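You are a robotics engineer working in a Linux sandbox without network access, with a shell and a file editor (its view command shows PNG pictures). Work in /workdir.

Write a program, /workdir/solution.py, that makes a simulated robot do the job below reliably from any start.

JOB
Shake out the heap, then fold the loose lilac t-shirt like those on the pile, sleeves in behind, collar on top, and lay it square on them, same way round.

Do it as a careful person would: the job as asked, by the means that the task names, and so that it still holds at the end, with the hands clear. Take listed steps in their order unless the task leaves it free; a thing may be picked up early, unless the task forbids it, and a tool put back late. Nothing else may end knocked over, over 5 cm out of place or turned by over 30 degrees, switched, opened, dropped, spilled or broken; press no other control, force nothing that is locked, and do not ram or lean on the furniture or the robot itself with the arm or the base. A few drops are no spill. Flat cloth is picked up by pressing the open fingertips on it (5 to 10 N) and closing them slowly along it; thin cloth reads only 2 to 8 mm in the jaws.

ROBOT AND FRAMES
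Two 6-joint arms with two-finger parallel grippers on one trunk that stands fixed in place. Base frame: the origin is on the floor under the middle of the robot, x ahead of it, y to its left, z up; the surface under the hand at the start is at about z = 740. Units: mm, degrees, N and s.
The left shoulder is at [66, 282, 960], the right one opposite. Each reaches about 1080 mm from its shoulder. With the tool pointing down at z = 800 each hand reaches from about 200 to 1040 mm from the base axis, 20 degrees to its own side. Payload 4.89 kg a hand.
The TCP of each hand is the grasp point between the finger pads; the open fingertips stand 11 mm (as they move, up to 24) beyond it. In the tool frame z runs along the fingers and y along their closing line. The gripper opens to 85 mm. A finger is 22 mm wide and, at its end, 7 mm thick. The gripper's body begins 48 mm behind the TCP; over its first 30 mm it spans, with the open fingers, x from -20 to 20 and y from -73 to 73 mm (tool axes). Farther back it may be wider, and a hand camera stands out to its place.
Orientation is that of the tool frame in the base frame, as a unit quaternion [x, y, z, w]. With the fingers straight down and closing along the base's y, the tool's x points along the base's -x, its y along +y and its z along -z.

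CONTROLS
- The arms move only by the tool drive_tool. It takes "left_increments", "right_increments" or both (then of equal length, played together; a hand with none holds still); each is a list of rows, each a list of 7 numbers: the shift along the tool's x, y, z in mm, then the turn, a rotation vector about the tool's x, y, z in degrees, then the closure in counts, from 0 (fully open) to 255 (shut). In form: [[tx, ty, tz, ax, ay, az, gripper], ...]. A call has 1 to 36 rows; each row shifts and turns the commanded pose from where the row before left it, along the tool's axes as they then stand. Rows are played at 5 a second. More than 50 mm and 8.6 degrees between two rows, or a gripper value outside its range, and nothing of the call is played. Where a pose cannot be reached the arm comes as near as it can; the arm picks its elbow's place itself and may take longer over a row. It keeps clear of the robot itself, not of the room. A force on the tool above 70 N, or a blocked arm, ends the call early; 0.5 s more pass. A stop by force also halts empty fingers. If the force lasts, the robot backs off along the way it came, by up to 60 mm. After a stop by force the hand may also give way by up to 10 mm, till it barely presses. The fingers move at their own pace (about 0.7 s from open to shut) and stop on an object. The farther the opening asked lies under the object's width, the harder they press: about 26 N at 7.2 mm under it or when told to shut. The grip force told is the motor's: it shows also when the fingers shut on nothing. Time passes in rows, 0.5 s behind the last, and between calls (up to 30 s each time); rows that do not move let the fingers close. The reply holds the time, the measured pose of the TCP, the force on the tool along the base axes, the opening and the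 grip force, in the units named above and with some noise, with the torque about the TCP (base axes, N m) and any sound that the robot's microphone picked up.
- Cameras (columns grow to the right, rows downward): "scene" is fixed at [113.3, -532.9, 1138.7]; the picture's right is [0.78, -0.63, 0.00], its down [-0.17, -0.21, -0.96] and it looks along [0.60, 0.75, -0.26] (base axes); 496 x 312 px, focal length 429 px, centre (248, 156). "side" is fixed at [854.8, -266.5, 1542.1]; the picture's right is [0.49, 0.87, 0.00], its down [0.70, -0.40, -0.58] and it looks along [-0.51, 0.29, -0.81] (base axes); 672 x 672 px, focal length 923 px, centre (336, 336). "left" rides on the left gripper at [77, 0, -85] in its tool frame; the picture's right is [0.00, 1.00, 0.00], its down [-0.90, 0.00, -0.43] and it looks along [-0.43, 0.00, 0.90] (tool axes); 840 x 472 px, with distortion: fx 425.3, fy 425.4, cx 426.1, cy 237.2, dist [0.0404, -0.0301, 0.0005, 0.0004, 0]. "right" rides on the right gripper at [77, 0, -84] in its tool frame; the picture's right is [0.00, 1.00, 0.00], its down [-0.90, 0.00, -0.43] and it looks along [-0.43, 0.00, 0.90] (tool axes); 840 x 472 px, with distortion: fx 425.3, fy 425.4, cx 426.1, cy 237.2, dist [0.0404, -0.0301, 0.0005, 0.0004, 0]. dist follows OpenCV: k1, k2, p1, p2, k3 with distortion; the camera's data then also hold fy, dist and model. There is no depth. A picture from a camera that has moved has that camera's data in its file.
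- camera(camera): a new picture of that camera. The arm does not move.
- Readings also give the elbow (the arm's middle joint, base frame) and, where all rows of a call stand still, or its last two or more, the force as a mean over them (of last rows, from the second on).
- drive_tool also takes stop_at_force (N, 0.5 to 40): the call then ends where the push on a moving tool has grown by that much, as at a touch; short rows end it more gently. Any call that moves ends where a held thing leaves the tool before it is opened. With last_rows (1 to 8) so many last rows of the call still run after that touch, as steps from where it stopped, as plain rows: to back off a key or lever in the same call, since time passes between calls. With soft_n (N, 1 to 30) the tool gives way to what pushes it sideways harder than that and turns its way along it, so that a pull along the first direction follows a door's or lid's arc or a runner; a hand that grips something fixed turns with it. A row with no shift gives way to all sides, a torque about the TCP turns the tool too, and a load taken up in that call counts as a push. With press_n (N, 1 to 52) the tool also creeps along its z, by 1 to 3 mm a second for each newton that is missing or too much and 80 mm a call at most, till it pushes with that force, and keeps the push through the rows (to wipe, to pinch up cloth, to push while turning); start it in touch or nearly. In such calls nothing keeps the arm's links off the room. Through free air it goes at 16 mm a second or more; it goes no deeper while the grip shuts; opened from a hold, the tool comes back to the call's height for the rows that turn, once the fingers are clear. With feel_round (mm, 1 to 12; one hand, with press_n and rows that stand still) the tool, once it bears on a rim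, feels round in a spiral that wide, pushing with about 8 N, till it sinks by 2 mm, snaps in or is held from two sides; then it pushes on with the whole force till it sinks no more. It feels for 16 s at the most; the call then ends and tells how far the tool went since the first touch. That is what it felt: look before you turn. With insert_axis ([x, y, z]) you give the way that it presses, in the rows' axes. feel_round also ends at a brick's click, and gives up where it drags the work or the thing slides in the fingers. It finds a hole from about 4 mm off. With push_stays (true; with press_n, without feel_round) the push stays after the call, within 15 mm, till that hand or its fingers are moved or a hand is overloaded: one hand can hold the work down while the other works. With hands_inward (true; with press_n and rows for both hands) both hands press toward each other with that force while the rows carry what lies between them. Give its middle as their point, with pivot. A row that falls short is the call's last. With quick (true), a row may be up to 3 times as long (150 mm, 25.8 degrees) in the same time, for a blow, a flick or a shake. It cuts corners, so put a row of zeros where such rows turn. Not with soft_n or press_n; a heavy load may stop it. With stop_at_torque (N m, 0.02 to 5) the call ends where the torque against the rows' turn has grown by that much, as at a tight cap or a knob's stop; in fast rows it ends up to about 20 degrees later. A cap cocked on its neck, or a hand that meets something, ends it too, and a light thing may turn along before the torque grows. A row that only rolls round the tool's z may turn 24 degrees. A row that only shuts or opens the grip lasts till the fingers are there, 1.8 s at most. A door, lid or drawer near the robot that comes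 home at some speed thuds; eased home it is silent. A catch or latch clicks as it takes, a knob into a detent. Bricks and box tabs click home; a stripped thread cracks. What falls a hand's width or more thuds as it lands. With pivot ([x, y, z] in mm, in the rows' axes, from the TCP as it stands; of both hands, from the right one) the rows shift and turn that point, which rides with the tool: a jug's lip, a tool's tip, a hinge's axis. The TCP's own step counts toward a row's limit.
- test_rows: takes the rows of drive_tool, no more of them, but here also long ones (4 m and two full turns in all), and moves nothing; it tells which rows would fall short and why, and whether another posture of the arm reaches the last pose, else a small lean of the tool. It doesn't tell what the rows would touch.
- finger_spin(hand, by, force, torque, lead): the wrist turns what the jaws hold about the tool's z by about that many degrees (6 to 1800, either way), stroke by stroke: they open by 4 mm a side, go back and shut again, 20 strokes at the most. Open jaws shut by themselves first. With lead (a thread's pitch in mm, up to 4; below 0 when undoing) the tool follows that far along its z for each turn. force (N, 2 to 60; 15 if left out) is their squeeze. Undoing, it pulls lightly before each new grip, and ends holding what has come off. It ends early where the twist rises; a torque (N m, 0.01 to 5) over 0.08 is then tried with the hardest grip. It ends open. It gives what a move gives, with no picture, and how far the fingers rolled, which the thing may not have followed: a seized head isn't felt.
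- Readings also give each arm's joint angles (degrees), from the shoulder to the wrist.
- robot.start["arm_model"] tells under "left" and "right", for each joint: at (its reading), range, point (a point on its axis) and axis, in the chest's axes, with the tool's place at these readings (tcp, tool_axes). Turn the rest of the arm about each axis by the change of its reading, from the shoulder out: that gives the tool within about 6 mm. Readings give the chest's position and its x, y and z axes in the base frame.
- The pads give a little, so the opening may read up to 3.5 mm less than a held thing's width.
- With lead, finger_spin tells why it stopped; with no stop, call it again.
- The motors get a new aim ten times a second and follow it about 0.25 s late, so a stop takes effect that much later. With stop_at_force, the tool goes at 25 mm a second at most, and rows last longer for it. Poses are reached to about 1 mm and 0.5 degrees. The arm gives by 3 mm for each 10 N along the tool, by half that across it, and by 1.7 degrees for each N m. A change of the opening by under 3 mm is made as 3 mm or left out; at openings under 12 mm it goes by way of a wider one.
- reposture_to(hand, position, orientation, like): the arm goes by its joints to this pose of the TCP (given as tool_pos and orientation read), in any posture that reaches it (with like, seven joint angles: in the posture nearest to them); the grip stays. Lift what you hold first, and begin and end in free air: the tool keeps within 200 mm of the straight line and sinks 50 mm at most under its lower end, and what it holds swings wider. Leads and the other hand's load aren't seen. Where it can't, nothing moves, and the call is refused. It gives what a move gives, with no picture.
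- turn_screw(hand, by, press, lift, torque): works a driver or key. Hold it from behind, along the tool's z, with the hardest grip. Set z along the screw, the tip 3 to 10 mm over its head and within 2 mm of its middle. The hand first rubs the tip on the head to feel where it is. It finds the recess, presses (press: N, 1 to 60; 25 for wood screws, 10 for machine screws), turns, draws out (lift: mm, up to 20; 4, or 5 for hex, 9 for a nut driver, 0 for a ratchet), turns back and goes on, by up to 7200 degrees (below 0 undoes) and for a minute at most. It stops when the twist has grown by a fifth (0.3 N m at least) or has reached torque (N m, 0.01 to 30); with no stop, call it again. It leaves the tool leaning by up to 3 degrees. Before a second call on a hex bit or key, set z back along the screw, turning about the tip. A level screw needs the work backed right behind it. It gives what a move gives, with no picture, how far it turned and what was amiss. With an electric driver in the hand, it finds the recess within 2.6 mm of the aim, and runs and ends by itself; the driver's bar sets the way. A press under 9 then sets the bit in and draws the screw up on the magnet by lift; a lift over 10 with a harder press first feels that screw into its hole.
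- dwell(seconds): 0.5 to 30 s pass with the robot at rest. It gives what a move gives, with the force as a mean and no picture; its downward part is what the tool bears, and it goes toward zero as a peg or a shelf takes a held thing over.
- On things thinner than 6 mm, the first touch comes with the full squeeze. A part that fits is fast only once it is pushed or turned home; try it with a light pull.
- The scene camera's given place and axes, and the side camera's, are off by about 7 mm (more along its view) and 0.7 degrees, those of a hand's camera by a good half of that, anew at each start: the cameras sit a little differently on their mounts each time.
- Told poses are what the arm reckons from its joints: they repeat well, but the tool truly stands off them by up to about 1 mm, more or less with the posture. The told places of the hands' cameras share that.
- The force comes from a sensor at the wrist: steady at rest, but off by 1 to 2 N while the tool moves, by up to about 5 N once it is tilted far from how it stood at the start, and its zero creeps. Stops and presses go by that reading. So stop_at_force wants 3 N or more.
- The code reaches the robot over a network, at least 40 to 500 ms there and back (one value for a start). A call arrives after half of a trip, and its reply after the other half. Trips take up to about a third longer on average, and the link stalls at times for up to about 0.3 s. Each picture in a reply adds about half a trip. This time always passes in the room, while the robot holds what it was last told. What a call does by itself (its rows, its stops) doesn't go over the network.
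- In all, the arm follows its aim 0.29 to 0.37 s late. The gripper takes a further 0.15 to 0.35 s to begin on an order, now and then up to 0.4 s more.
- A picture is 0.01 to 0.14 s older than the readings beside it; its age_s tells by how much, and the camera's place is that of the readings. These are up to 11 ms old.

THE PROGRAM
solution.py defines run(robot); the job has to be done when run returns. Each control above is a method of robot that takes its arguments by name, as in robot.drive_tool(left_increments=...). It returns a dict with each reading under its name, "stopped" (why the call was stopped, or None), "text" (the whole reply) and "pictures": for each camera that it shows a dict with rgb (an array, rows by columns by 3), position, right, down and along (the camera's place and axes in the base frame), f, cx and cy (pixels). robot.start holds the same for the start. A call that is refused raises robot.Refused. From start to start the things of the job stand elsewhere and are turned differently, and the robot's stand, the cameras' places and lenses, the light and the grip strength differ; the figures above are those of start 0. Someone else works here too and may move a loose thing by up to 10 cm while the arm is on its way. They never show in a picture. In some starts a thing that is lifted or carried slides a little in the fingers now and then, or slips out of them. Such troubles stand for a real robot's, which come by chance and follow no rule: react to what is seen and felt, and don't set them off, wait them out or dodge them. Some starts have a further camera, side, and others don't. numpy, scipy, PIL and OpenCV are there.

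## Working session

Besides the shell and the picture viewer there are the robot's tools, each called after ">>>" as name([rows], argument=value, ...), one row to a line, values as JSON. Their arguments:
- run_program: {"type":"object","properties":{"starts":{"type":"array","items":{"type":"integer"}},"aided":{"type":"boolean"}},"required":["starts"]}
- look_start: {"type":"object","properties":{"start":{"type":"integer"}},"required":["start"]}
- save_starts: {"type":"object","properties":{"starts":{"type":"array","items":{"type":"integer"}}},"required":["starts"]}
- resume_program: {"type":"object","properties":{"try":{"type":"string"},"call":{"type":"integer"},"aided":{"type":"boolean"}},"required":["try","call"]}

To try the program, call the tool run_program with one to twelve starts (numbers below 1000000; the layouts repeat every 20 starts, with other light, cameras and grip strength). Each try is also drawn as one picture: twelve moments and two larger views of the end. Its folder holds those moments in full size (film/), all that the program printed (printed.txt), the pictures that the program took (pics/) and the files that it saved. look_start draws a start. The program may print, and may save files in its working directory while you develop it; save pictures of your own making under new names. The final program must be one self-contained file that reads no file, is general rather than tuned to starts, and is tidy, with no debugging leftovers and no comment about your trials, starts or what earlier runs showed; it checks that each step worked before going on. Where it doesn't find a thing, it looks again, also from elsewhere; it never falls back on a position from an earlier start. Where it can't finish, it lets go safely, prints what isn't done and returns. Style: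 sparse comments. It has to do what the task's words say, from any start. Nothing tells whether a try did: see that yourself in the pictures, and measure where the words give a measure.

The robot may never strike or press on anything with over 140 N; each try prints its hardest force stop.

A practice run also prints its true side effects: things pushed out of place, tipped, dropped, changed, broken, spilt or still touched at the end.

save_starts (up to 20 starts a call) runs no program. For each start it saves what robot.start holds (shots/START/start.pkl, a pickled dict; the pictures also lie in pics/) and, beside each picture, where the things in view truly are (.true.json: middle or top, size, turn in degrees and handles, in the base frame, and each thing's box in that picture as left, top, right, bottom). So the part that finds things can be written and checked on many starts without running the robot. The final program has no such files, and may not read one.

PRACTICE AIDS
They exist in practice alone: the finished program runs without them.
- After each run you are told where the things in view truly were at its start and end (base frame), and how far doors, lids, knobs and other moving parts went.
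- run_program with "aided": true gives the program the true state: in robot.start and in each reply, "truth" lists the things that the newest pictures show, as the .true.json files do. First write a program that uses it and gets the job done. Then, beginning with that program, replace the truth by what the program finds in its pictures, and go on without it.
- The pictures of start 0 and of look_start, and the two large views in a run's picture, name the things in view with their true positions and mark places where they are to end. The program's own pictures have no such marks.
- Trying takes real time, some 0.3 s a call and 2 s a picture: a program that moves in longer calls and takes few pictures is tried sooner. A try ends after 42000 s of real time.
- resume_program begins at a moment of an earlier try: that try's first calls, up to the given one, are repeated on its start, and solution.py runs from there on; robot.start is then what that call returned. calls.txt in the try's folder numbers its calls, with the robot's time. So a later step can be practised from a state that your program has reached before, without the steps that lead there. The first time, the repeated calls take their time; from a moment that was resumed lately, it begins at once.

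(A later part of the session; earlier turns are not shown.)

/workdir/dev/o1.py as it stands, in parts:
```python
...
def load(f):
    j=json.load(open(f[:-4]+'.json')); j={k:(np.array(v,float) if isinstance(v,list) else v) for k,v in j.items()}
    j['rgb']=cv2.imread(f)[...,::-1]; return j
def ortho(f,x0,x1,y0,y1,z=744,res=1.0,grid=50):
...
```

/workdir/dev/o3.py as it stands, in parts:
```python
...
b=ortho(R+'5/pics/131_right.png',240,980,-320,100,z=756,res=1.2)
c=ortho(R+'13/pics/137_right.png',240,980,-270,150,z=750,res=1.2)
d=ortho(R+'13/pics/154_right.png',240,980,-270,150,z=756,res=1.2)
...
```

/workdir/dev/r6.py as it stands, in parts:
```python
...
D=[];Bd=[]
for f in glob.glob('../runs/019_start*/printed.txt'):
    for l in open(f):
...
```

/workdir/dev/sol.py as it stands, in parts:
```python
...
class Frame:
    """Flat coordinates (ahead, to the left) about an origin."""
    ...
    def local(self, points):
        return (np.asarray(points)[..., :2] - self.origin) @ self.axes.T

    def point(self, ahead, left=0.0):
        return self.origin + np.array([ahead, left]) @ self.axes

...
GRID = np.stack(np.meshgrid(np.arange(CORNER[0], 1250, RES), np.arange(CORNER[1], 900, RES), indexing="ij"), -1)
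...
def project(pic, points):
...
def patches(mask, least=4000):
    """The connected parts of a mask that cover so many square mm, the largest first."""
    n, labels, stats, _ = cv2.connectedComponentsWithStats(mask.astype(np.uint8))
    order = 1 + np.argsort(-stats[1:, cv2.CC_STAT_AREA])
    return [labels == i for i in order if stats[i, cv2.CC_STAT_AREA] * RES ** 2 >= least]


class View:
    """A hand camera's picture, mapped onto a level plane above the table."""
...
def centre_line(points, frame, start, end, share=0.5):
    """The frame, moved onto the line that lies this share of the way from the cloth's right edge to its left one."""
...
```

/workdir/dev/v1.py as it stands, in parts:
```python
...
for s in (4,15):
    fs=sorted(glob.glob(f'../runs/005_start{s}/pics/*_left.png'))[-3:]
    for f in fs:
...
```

View /workdir/runs/020_start47/film.png

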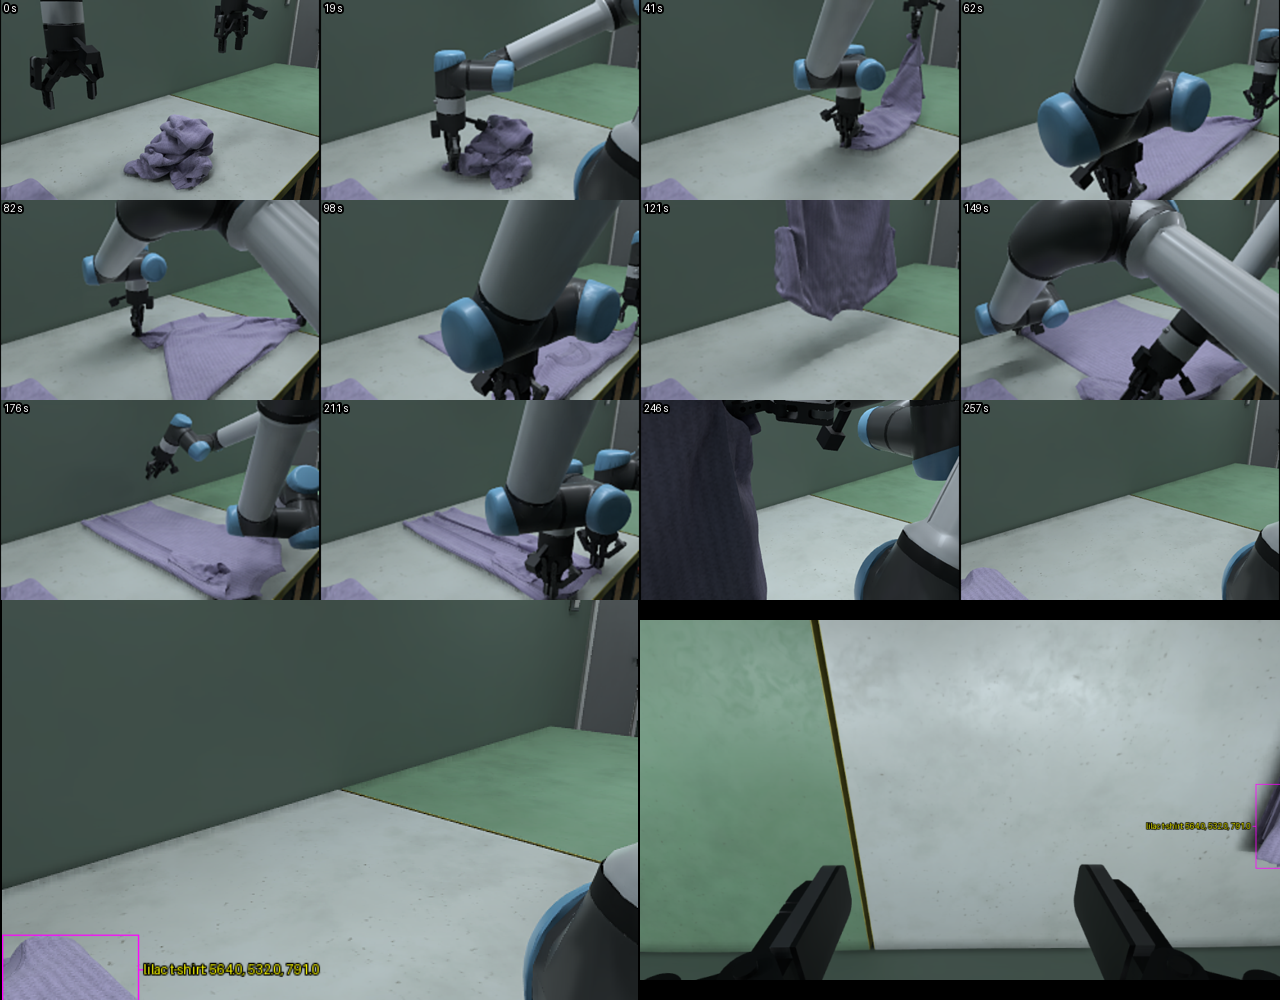

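```bash
cd /workdir/dev; cat o1.py; cat mont.py; cat lib.py | head -60
```

```text
import sys, json, numpy as np, cv2
exec(open('a_motion.py').read()); exec(open('b_vision.py').read())
def load(f):
    j=json.load(open(f[:-4]+'.json')); j={k:(np.array(v,float) if isinstance(v,list) else v) for k,v in j.items()}
    j['rgb']=cv2.imread(f)[...,::-1]; return j
def ortho(f,x0,x1,y0,y1,z=744,res=1.0,grid=50):
    p=load(f)
    X,Y=np.meshgrid(np.arange(x1,x0,-res),np.arange(y1,y0,-res),indexing='ij')
    uv=project(p,np.dstack([X,Y,np.full(X.shape,z)])).astype(np.float32)
    im=cv2.remap(np.ascontiguousarray(p['rgb'][...,::-1]),uv[...,0],uv[...,1],cv2.INTER_CUBIC)
    if grid:
      for x in range(int(np.ceil(x0/grid))*grid,int(x1),grid):
        r=min(int((x1-x)/res),im.shape[0]-1); im[r,::4]=(0,200,255); cv2.putText(im,str(x),(0,r-2),0,0.35,(0,0,200),1)
      for y in range(int(np.ceil(y0/grid))*grid,int(y1),grid):
        c=min(int((y1-y)/res),im.shape[1]-1); im[::4,c]=(0,200,255); cv2.putText(im,str(y),(c+1,10),0,0.35,(0,0,200),1)
    return im
if __name__=='__main__':
    R='/workdir/runs/007_start'
    rows=[]
    for s,fs in (('0',['082','096','111']),('13',['084','098','110'])):
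        rows.append(np.hstack([ortho(R+s+'/pics/'+f+'_right.png',210,960,-370,330,res=1.1) for f in fs]))
    cv2.imwrite('m.png',np.vstack(rows))
import cv2, numpy as np, sys
def mont(files,cols,w,out,labels=None):
    ims=[]
    for k,f in enumerate(files):
        im=cv2.imread(f) if isinstance(f,str) else f
        if im is None: im=np.zeros((100,100,3),np.uint8)
        im=cv2.resize(im,(w,int(im.shape[0]*w/im.shape[1])),interpolation=cv2.INTER_AREA)
        cv2.putText(im,labels[k] if labels else str(k),(4,16),0,0.5,(0,255,255),1)
        ims.append(im)
    h=max(i.shape[0] for i in ims)
    rows=(len(ims)+cols-1)//cols
    M=np.zeros((rows*h,cols*w,3),np.uint8)
    for k,im in enumerate(ims):
        M[(k//cols)*h:(k//cols)*h+im.shape[0],(k%cols)*w:(k%cols+1)*w]=im
    cv2.imwrite(out,M)
if __name__=='__main__':
    import os
    out,cols,w=sys.argv[1],int(sys.argv[2]),int(sys.argv[3])
    fs=sys.argv[4:]
    mont(fs,cols,w,out,['/'.join(f.split('/')[-3::2]) for f in fs])
import numpy as np
import cv2
from scipy.spatial.transform import Rotation as Rot, Slerp

HANDS = ("left", "right")
DOWN = Rot.from_quat([0, 1, 0, 0])


def ori(yaw=0.0, pitch=0.0, roll=0.0):
    """Fingers down, then tipped forward by pitch, to the left by roll, and turned by yaw."""
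    return (Rot.from_euler("z", yaw, degrees=True) * Rot.from_euler("x", roll, degrees=True)
            * Rot.from_euler("y", -pitch, degrees=True) * DOWN)


class Arms:
    def __init__(self, robot):
        self.robot = robot
        self.last = robot.start
        self.grip = {h: 0 if self.last[h + "_finger_gap"] > 80 else 255 for h in HANDS}

    def pos(self, h):
        return np.array(self.last[h + "_tool_pos"], float)

    def rot(self, h):
        return Rot.from_quat(self.last[h + "_orientation"])

    def gap(self, h):
        return self.last[h + "_finger_gap"]

    def force(self, h):
        return np.array(self.last[h + "_contact_force"], float)

    def play(self, paths, **opts):
        """paths: hand -> list of (position, rotation, grip), one per row."""
        n = max(len(p) for p in paths.values())
        for a in range(0, n, 36):
            args = {}
            for h, path in paths.items():
                path = path + [path[-1]] * (n - len(path))
                p, r = (self.pos(h), self.rot(h)) if a == 0 else path[a - 1][:2]
                rows = []
                for q, s, g in path[a:a + 36]:
                    rows.append([*map(float, r.inv().apply(q - p)),
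                                 *map(float, (r.inv() * s).as_rotvec(degrees=True)), int(round(g))])
                    p, r = q, s
                args[h + "_increments"] = rows
                self.grip[h] = rows[-1][6]
            self.last = self.robot.drive_tool(**args, **opts)
            if self.last["stopped"]:
                break
        return self.last

    def plan(self, legs, step=48.0, turn=8.3):
        """legs: list of dicts hand -> (position, rotation, grip); None keeps a value."""
        hands = [h for h in HANDS if any(h in leg for leg in legs)]
        now = {h: (self.pos(h), self.rot(h), self.grip[h]) for h in hands}
        paths = {h: [] for h in hands}
        for leg in legs:
            goal = {}
            for h in hands:
```

View /workdir/runs/020_start47/pics/157_left.png

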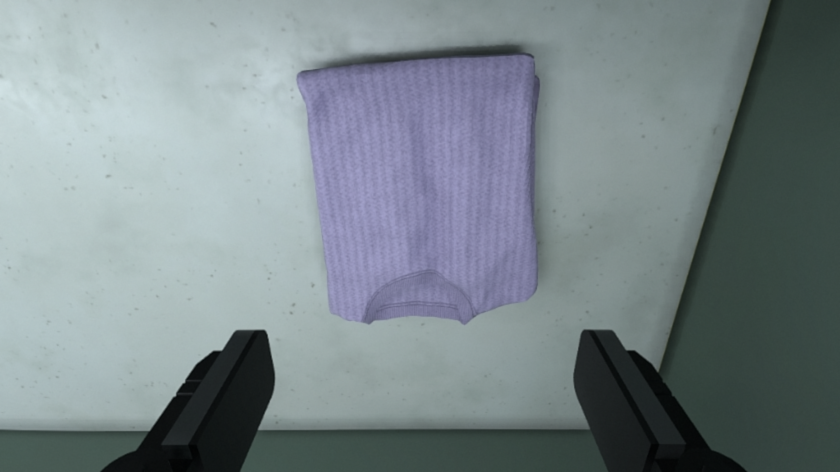

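```bash
cd /workdir/dev; cat > fin.py <<'E'
import sys, glob, re, json, numpy as np, cv2
from o1 import *
def pile_truth(layout):
    j=json.load(open(sorted(glob.glob(f'/workdir/shots/{layout}/pics/*true.json'))[0]))
    best=None
    for f in glob.glob(f'/workdir/shots/{layout}/pics/*true.json'):
        j=json.load(open(f)); 
        for t in (j if isinstance(j,list) else j.get('things',j.get('truth'))):
            if t['name'].startswith('folded'):
                c=t.get('middle') or t.get('centre')
                if best is None or c[2]>best[0][2]: best=(c,t)
    return best
def top(f,fr,z,res=1.0,L=480,W=400):
    p=load(f)
    A,B=np.meshgrid(np.arange(L/2,-L/2,-res),np.arange(W/2,-W/2,-res),indexing='ij')
    P=fr.origin+np.dstack([A,B])@fr.axes
    uv=project(p,np.dstack([P,np.full(A.shape,z)])).astype(np.float32)
    im=cv2.remap(np.ascontiguousarray(p['rgb'][...,::-1]),uv[...,0],uv[...,1],cv2.INTER_CUBIC)
    g=im.astype(np.float32); im=np.clip((g-g.mean())*1.8+150,0,255).astype(np.uint8)
    for m,col in ((0,(0,200,0)),(15,(0,200,255)),(25,(0,0,255))):
        l,w=186+m,143+m
        for s in (-1,1):
            im[int((L/2+s*l)/res),int((W/2-w)/res):int((W/2+w)/res):3]=col
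            im[int((L/2-l)/res):int((L/2+l)/res):3,int((W/2+s*w)/res)]=col
    im[::8,int(W/2/res)]=(255,0,0)
    return im
if __name__=='__main__':
    tiles=[]
    for d in sys.argv[1:]:
        s=int(d.split('start')[-1].strip('/')); c,t=pile_truth(s%20)
        txt=open(d+'/printed.txt').read()
        m=re.findall(r'inspect .*\] \[([-\d. ]+)\] ([-\d.e]+) (\d+) (\d+)',txt)
        if m:
            o=np.array(m[-1][0].split(),float); fr=Frame(o,float(m[-1][1])); fr=Frame(fr.point(float(m[-1][2])/2),fr.angle)
            print(s,'true',c,t.get('turn',t.get('turned')),'seen',fr.origin.round(),fr.angle, 'seen in true frame',fr.local(np.array(c)).round())
        ang=[v for k,v in t.items() if 'turn' in k or 'yaw' in k][0]+90
        fr=Frame(c[:2],ang)
        last=sorted(glob.glob(d+'/pics/*_left.png'))[-1]
        im=top(last,fr,795); cv2.putText(im,str(s),(4,16),0,0.6,(0,0,0),2); tiles.append(im)
    while len(tiles)%3: tiles.append(np.zeros_like(tiles[0]))
    cv2.imwrite('m.png',np.vstack([np.hstack(tiles[i:i+3]) for i in range(0,len(tiles),3)]))
E
python3 -c "
import json,glob
print(open(glob.glob('/workdir/shots/7/pics/*left*true.json')[0]).read()[:1500])"; python3 fin.py ../runs/020_start{47,22,46,35,38}
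```

```text
{"time_s": 0.0, "things": [{"name": "lilac t-shirt", "centre": [566.0, 57.0, 784.0], "corners": [[457.0, 129.0, 750.0], [503.0, -18.0, 801.0], [657.0, -13.0, 743.0], [632.0, 203.0, 747.0]], "top_z": 884.0, "own_corners": [[660.0, 65.0, 744.0], [556.0, 39.0, 742.0], [647.0, 183.0, 752.0], [635.0, -2.0, 741.0]], "lies_open": 0.12, "neck": [457.0, 89.0, 745.0], "box": [-5, -8, 258, 67]}, {"name": "folded lilac t-shirt", "centre": [581.0, 535.0, 769.0], "size": [286.0, 372.0, 20.0], "yaw": -88.0, "tilt": 0, "foot_top_z": [760.0, 779.0], "box": [519, -8, 860, 197]}, {"name": "folded lilac t-shirt", "centre": [597.0, 542.0, 749.0], "size": [286.0, 372.0, 20.0], "yaw": -90.0, "tilt": 0, "foot_top_z": [736.0, 762.0], "box": [516, 33, 849, 191]}]}
47 true [581.0, 535.0, 769.0] None seen [580. 534.] 1.66 seen in true frame [1. 1.]
22 true [636.0, 452.0, 769.0] None seen [629. 451.] 12.9 seen in true frame [ 7. -1.]
46 true [549.0, 405.0, 769.0] None seen [542. 405.] -13.1 seen in true frame [6. 2.]
35 true [557.0, 509.0, 769.0] None seen [550. 509.] 2.2 seen in true frame [ 7. -0.]
38 true [638.0, 449.0, 769.0] None seen [631. 459.] 6.88 seen in true frame [  6. -11.]
```

View /workdir/dev/m.png

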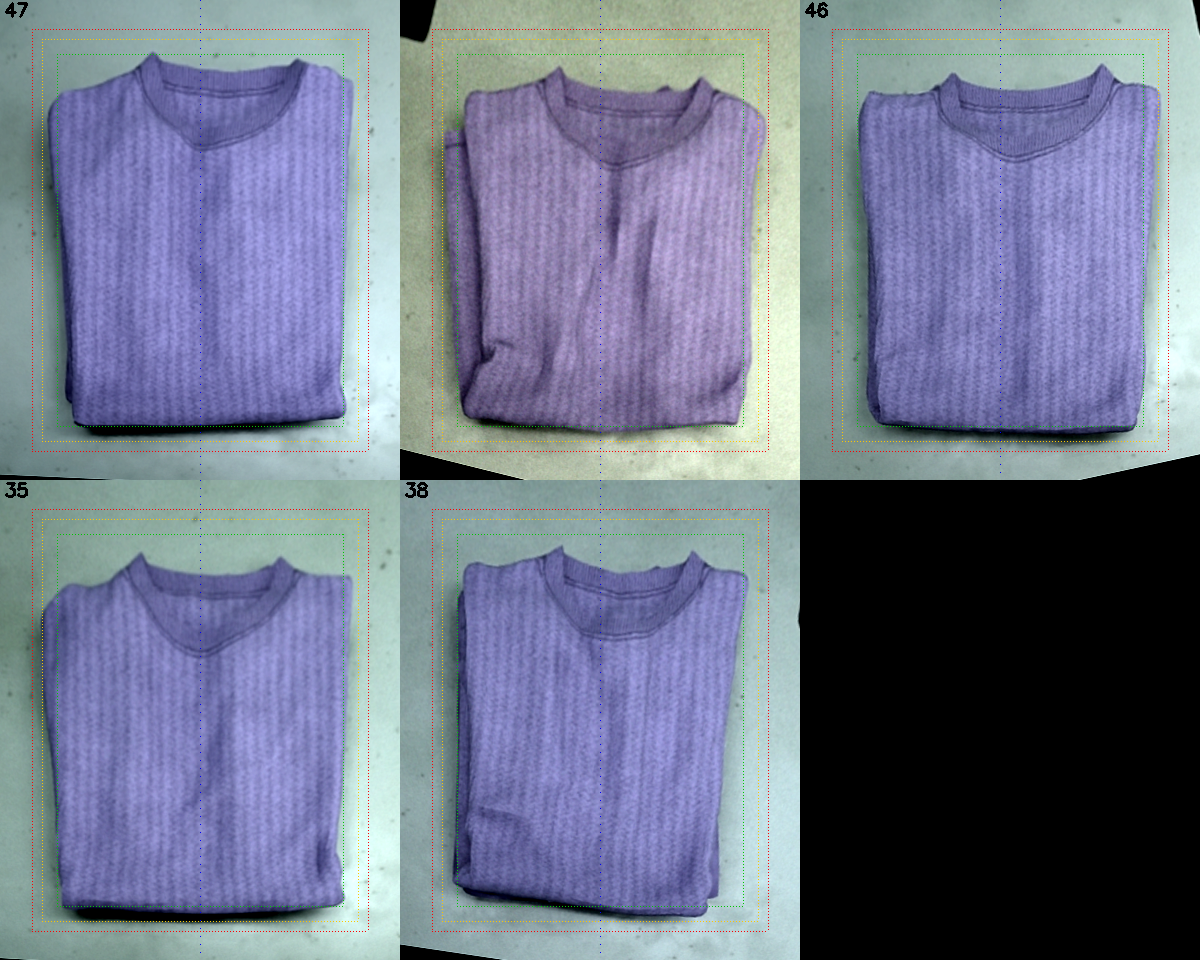

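```bash
cd /workdir/dev; cat > fin2.py <<'E'
from fin import *
def nth(d,cam,word):
    return sorted(glob.glob(d+f'/pics/*_{cam}.png'))
tiles=[]
d='../runs/020_start47'; c,t=pile_truth(7); tiles.append(top(d+'/pics/137_right.png'.replace('137_right','136_left'),Frame(c[:2],t['yaw']+90),775))
for s,f in ((47,137),(22,138),(46,140),(35,139),(38,139)):
    d=f'../runs/020_start{s}'; fn=f'{d}/pics/{f}_right.png'
    v=View(load(fn),18); P=[p for p in patches(v.lilac)]; p=min(P,key=lambda m:GRID[m][:,1].mean()); pts=GRID[p]
    fr=Frame(pts.mean(0),0); fr=centre_line(pts,fr,-130,100)
    im=top(fn,fr,756); cv2.putText(im,str(s),(4,16),0,0.6,(0,0,0),2); tiles.append(im)
cv2.imwrite('m.png',np.vstack([np.hstack(tiles[i:i+3]) for i in range(0,len(tiles),3)]))
E
python3 fin2.py
```

```text
(no output)
```

View /workdir/dev/m.png

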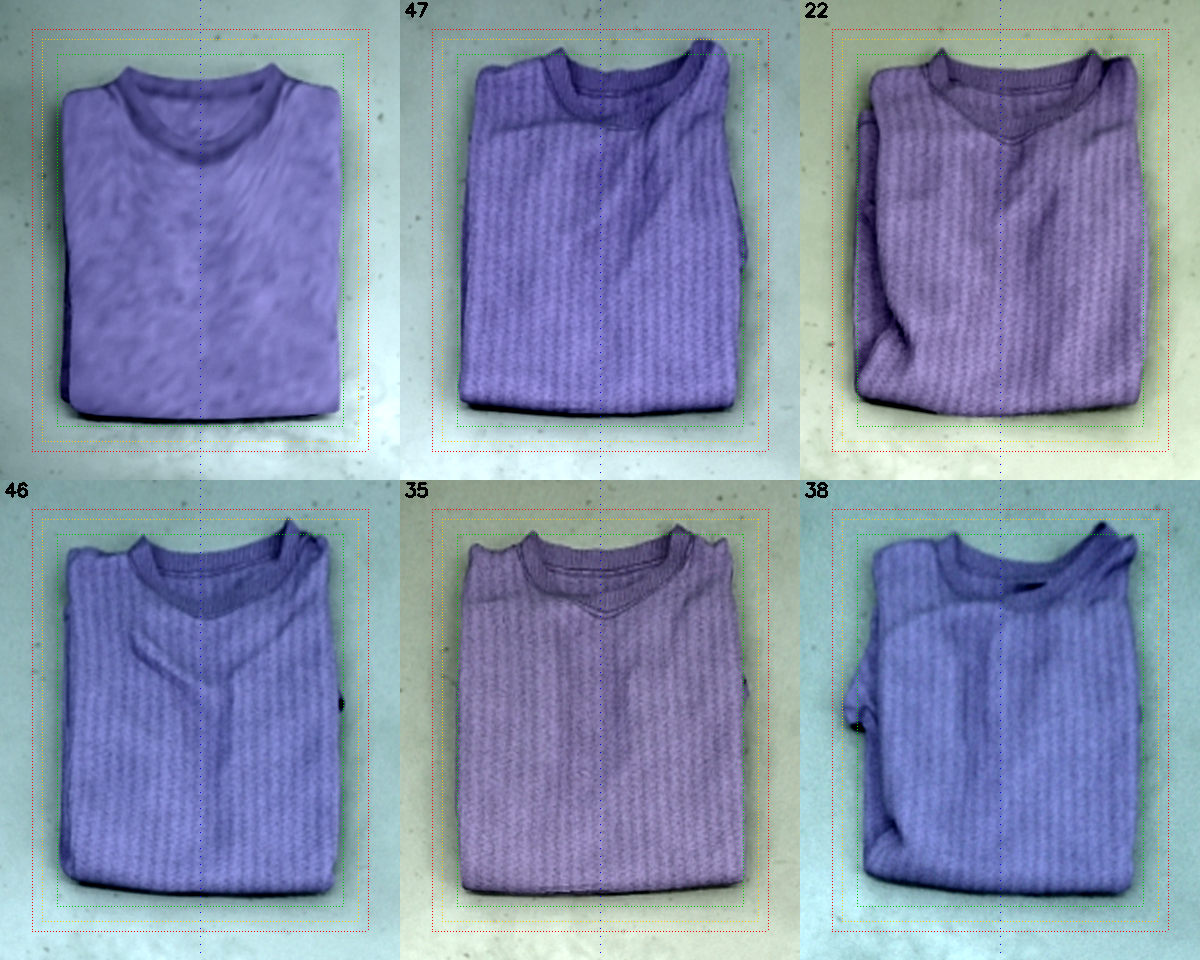

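```bash
cd /workdir/dev; grep -hE " (flat|half|hem hold) " ../runs/020_start{47,22,46,35,38,56}/printed.txt | cut -c1-260; cat > fin3.py <<'E'
from o1 import *
rows=[]
for s,fs in ((47,(86,104,119)),(22,(89,105,120)),(46,(89,106,122))):
    rows.append(np.hstack([cv2.convertScaleAbs(ortho(f'../runs/020_start{s}/pics/{f:03d}_right.png',230,1040,-400,330,res=1.7,grid=0),alpha=1.6,beta=-80) for f in fs]))
cv2.imwrite('m.png',np.vstack(rows))
rows=[]
for s,fs in ((35,(87,104,121)),(38,(87,104,120))):
    rows.append(np.hstack([cv2.convertScaleAbs(ortho(f'../runs/020_start{s}/pics/{f:03d}_right.png',230,1040,-400,330,res=1.7,grid=0),alpha=1.6,beta=-80) for f in fs]))
rows.append(np.hstack([cv2.convertScaleAbs(ortho(f'../runs/020_start56/pics/{f:03d}_right.png',300,1110,-400,330,res=1.7,grid=0),alpha=1.6,beta=-80) for f in (86,102,116)]))
cv2.imwrite('m_a.png',np.vstack(rows))
E
python3 fin3.py
```

```text
59 t126 r3592 hem hold 451 10
66 t141 r3958 flat [334.3 -39.3] 0.354 664 0.0229 [-76. 200. 290. 299. 301. 240. 238. 238. 239. 239. 241. 242.] [ -92. -226. -278. -267. -249. -240. -240. -238. -239. -239. -241. -244.]
81 t172 r4858 half [333. -34.9] 2.39 [151.1 128.9] [ 76. 152. 151. 147. 142. 142. 141. 139. 136. 134. 129. 123.] [ -90. -225. -279. -270. -252. -241. -239. -240. -238. -239. -241. -244.]
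60 t140 r3803 hem hold 457 12
67 t155 r4221 flat [322.8 -82.3] 0.682 677 0.0261 [ 73. 189. 300. 291. 279. 246. 245. 242. 244. 243. 244. 248.] [ -89. -223. -268. -277. -290. -244. -243. -244. -244. -243. -244. -245.]
80 t185 r4936 half [321.6 -70.5] 1.82 [137.8 123.1] [ 72. 140. 138. 134. 130. 132. 132. 130. 131. 127. 123. 119.] [ -91. -226. -272. -282. -296. -244. -244. -244. -244. -244. -244. -244.]
62 t132 r3644 hem hold 447 4
69 t147 r4075 flat [ 277.6 -126.8] 1.79 669 0.0193 [-70. 200. 298. 293. 275. 241. 239. 237. 239. 239. 239. 236.] [ -90. -234. -284. -268. -248. -238. -239. -239. -239. -239. -239. -245.]
83 t177 r4900 half [ 274.4 -119.3] 2.84 [149. 140.5] [ 72. 152. 151. 146. 145. 146. 147. 146. 143. 142. 141. 136.] [ -88. -223. -286. -271. -250. -241. -240. -239. -239. -239. -240. -243.]
58 t143 r4082 hem hold 464 10
65 t158 r4498 flat [325. -46.1] 2.48 681 0.0231 [ 75. 193. 296. 300. 287. 243. 242. 239. 241. 240. 242. 243.] [ -89. -230. -290. -271. -253. -240. -241. -241. -242. -240. -241. -244.]
79 t192 r5213 half [323.9 -34.7] 3.37 [147.2 122.1] [ 78. 145. 145. 144. 140. 141. 139. 136. 132. 129. 121. 112.] [ -88. -226. -294. -275. -257. -240. -242. -241. -241. -240. -240. -243.]
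59 t139 r3819 hem hold 464 9
66 t154 r4237 flat [307.3 -59.4] 2.21 677 0.0258 [ 77. 190. 302. 298. 278. 243. 243. 243. 240. 242. 242. 243.] [ -86. -224. -296. -285. -271. -243. -243. -242. -242. -243. -241. -245.]
80 t186 r5080 half [307.6 -49.9] 2.83 [149.1 149. ] [ 79. 150. 149. 147. 146. 147. 150. 151. 150. 149. 148. 147.] [ -87. -222. -301. -288. -277. -244. -243. -242. -243. -242. -243. -246.]
59 t127 r3824 hem hold 475 30.5
66 t142 r4257 flat [403.1 -32. ] 0.659 658 0.0231 [ 77. 210. 290. 275. 256. 240. 239. 236. 236. 235. 234. 242.] [ -91. -236. -282. -285. -284. -238. -237. -238. -236. -235. -234. -233.]
79 t170 r5057 half [404.5 -34.9] 3.32 [128.7 122.1] [-42. 129. 127. 128. 126. 129. 129. 126. 123. 121. 123. 126.] [ -76. -232. -280. -281. -282. -236. -237. -237. -236. -236. -237. -232.]
```

View /workdir/dev/m.png

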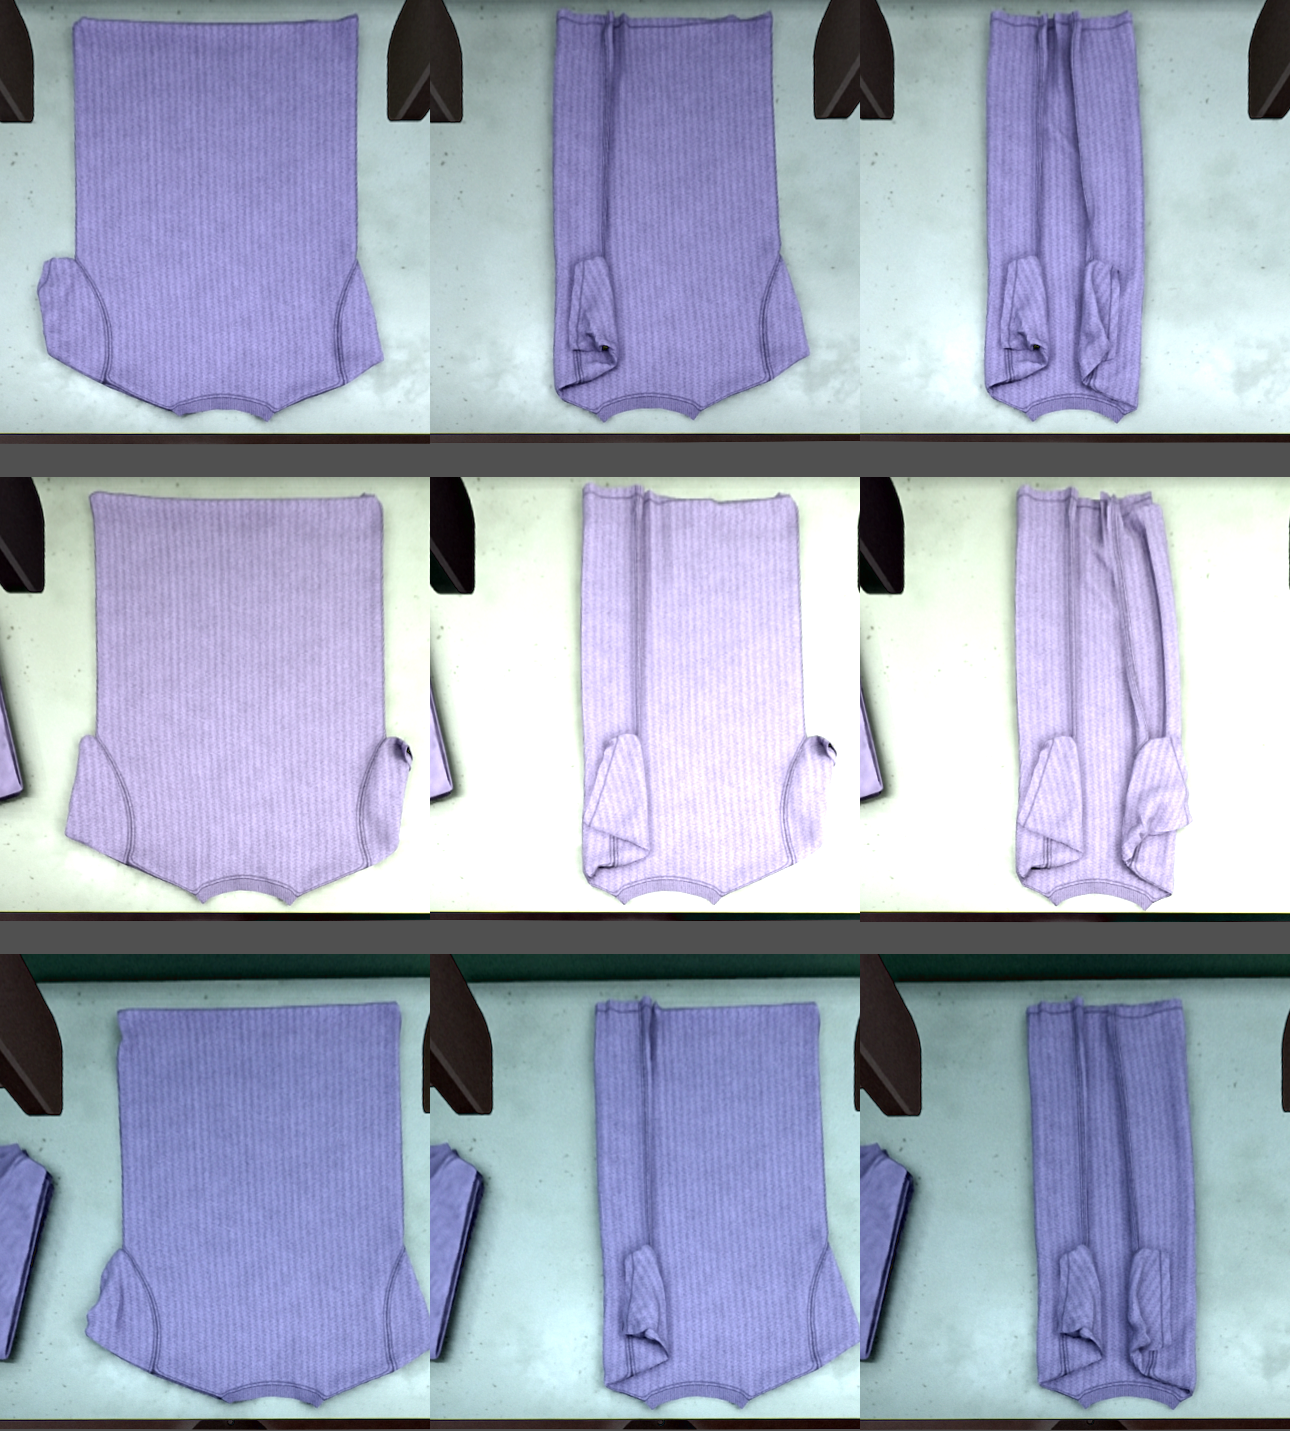

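View /workdir/dev/m_a.png

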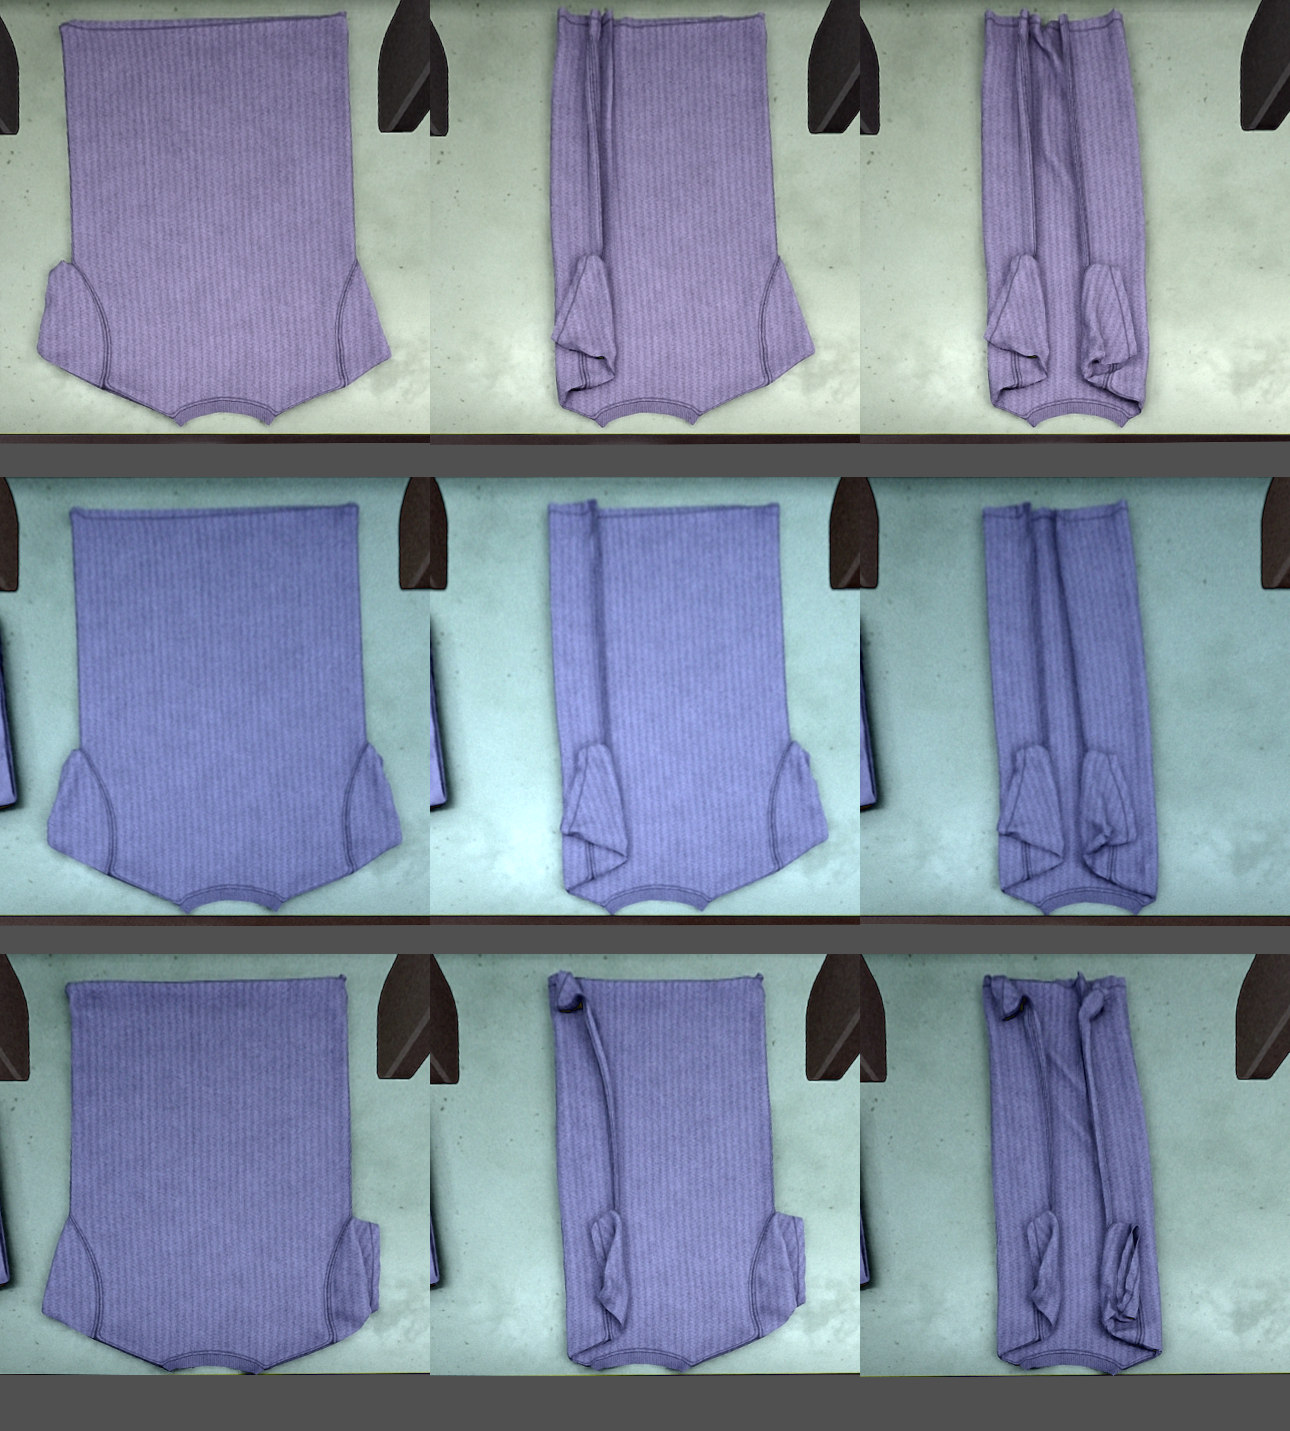

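```bash
cd /workdir/dev; grep -c moved ../runs/01[5-8]*/printed.txt ../runs/020*/printed.txt | grep -v ":0"; grep -h "STOP\|TEXT\|DOUBT\|setback" ../runs/018*/printed.txt ../runs/020*/printed.txt | cut -c1-200; python3 - <<'E'
import glob,re,numpy as np
from fin import *
for d in sorted(glob.glob('../runs/01[5-8]_*')+glob.glob('../runs/020_*')):
    try: txt=open(d+'/printed.txt').read()
    except: continue
    m=re.search(r'layout (\d+) .*\) \[([-\d. ]+)\] ([-\d.e]+) ([\d.]+) ([\d.]+)',txt)
    if not m: continue
    c,t=pile_truth(int(m[1])); fr=Frame(c[:2],t['yaw']+90)
    print(d[-14:],fr.local(np.array(m[2].split(),float)).round(),round(float(m[3])-fr.angle,1),round(float(m[4])),round(float(m[5])))
E
python3 mont.py m.png 2 640 ../runs/020_start56/pics/118_left.png ../runs/020_start56/pics/130_right.png ../runs/020_start47/pics/121_left.png ../runs/020_start56/film/11_222s.png
```

```text
../runs/018_start20/printed.txt:1
   STOP 12 stopped in row 7 (right hand): the force on the tool changed by as much as was asked; the commanded pose now lies on the row's line, as far along as the tool got
   STOP 22 stopped in row 7 (left hand): the force on the tool changed by as much as was asked; the commanded pose now lies on the row's line, as far along as the tool got
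   STOP 43 stopped in row 1 (right hand): the force on the tool changed by as much as was asked; the commanded pose now lies on the row's line, as far along as the tool got
   STOP 61 stopped in row 7 (left hand): the force on the tool changed by as much as was asked; the commanded pose now lies on the row's line, as far along as the tool got
   STOP 79 stopped in row 7 (right hand): the force on the tool changed by as much as was asked; the commanded pose now lies on the row's line, as far along as the tool got
   TEXT 90 right hand out of reach, approached as far as the arm can: row 2 (row 2: the arm would meet the other arm; short by 5.0 mm and 0.0 degrees)
   STOP 94 stopped in row 7 (right hand): the force on the tool changed by as much as was asked; the commanded pose now lies on the row's line, as far along as the tool got
   TEXT 96 left hand out of reach, approached as far as the arm can: row 1 (row 1: the arm would meet the other arm; short by 7.0 mm and 0.0 degrees)
   TEXT 97 left hand out of reach, approached as far as the arm can: row 1 (row 1: the arm would meet the other arm; short by 24.0 mm and 0.0 degrees)
   TEXT 98 left hand out of reach, approached as far as the arm can: row 1 (row 1: the arm would meet the other arm; short by 18.0 mm and 0.0 degrees)
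   TEXT 99 left hand out of reach, approached as far as the arm can: row 1 (row 1: the arm would meet the other arm; short by 34.0 mm and 1.0 degrees)
99 t201 r6190 setback an arm could not make its move | l [ 410. -390. 785.] gap 3.6 grip 21 F [ 0.5 -1.1 0.4] r [ 954. -285. 783.] gap 2.7 grip 21 F [ 0.1 -0.1 0.7]
   TEXT 101 left hand out of reach, approached as far as the arm can: row 1 (row 1: the arm would meet the other arm; short by 29.0 mm and 0.0 degrees)
   STOP 110 stopped in row 7 (right hand): the force on the tool changed by as much as was asked; the commanded pose now lies on the row's line, as far along as the tool got
   STOP 120 stopped in row 7 (left hand): the force on the tool changed by as much as was asked; the commanded pose now lies on the row's line, as far along as the tool got
   STOP 11 stopped in row 7 (right hand): the force on the tool changed by as much as was asked; the commanded pose now lies on the row's line, as far along as the tool got
   STOP 21 stopped in row 6 (left hand): the force on the tool changed by as much as was asked; the commanded pose now lies on the row's line, as far along as the tool got
   STOP 40 stopped in row 1 (right hand): the force on the tool changed by as much as was asked; the commanded pose now lies on the row's line, as far along as the tool got
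   STOP 59 stopped in row 7 (right hand): the force on the tool changed by as much as was asked; the commanded pose now lies on the row's line, as far along as the tool got
   STOP 79 stopped in row 7 (right hand): the force on the tool changed by as much as was asked; the commanded pose now lies on the row's line, as far along as the tool got
   TEXT 90 right hand out of reach, approached as far as the arm can: row 2 (row 2: the arm would meet the other arm; short by 5.0 mm and 0.0 degrees)
   STOP 94 stopped in row 8 (left hand): the force on the tool changed by as much as was asked; the commanded pose now lies on the row's line, as far along as the tool got
   TEXT 96 left hand out of reach, approached as far as the arm can: row 2 (row 2: the arm would meet the other arm; short by 21.0 mm and 0.0 degrees)
   TEXT 97 left hand out of reach, approached as far as the arm can: row 1 (row 1: the arm would meet the other arm; short by 22.0 mm and 0.0 degrees)
   TEXT 98 left hand out of reach, approached as far as the arm can: row 1 (row 1: the arm would meet the other arm; short by 32.0 mm and 1.0 degrees)
   TEXT 99 left hand out of reach, approached as far as the arm can: row 1 (row 1: the arm would meet the other arm; short by 33.0 mm and 0.0 degrees)
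99 t205 r6139 setback an arm could not make its move | l [ 462. -337. 780.] gap 4.0 grip 36 F [ 2.7 -0.9 1.4] r [ 987. -207. 786.] gap 2.6 grip 36 F [ 1.5 -0.4 -0.5]
   TEXT 101 left hand out of reach, approached as far as the arm can: row 1 (row 1: the arm would meet the other arm; short by 31.0 mm and 0.0 degrees)
   STOP 111 stopped in row 7 (right hand): the force on the tool changed by as much as was asked; the commanded pose now lies on the row's line, as far along as the tool got
   STOP 121 stopped in row 7 (left hand): the force on the tool changed by as much as was asked; the commanded pose now lies on the row's line, as far along as the tool got
   STOP 12 stopped in row 7 (right hand): the force on the tool changed by as much as was asked; the commanded pose now lies on the row's line, as far along as the tool got
   STOP 22 stopped in row 7 (left hand): the force on the tool changed by as much as was asked; the commanded pose now lies on the row's line, as far along as the tool got
   STOP 40 stopped in row 1 (right hand): the force on the tool changed by as much as was asked; the commanded pose now lies on the row's line, as far along as the tool got
   STOP 60 stopped in row 7 (right hand): the force on the tool changed by as much as was asked; the commanded pose now lies on the row's line, as far along as the tool got
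   STOP 79 stopped in row 7 (left hand): the force on the tool changed by as much as was asked; the commanded pose now lies on the row's line, as far along as the tool got
   STOP 93 stopped in row 7 (left hand): the force on the tool changed by as much as was asked; the commanded pose now lies on the row's line, as far along as the tool got
   TEXT 95 left hand out of reach, approached as far as the arm can: row 1 (row 1: the arm would meet the other arm; short by 13.0 mm and 0.0 degrees)
   TEXT 96 left hand out of reach, approached as far as the arm can: row 2 (row 2: the arm would meet the other arm; short by 32.0 mm and 0.0 degrees)
   STOP 109 stopped in row 6 (left hand): the force on the tool changed by as much as was asked; the commanded pose now lies on the row's line, as far along as the tool got
   STOP 125 stopped in row 6 (right hand): the force on the tool changed by as much as was asked; the commanded pose now lies on the row's line, as far along as the tool got
   STOP 99 stopped in row 4 (left hand): the held thing left the tool; the commanded pose is now the measured one
99 t213 r6302 setback the shirt slipped out of the fingers | l [447. 80. 866.] gap 0.0 grip 22 F [-0.6 -0.6 -0.4] r [ 470. -156. 864.] gap 4.8 grip 4 F [ 0.1 0. -0.6]
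ns/018_start20 [ 0. -5.] -1.1 355 279
ns/018_start26 [-4.  1.] -0.8 355 279
ns/018_start27 [-3.  4.] -0.2 353 276
ns/018_start32 [-3. -1.] -0.7 356 280
ns/018_start33 [1. 4.] -0.6 356 278
ns/018_start36 [-10.   2.] -0.5 348 276
ns/020_start22 [-7.  1.] -1.1 354 280
ns/020_start35 [-7.  0.] -1.0 354 278
ns/020_start38 [-4.  8.] -7.2 351 277
ns/020_start46 [-5. -1.] -1.1 356 278
ns/020_start47 [-1. -1.] -0.4 354 278
ns/020_start56 [-7. -2.] -0.7 352 278
```

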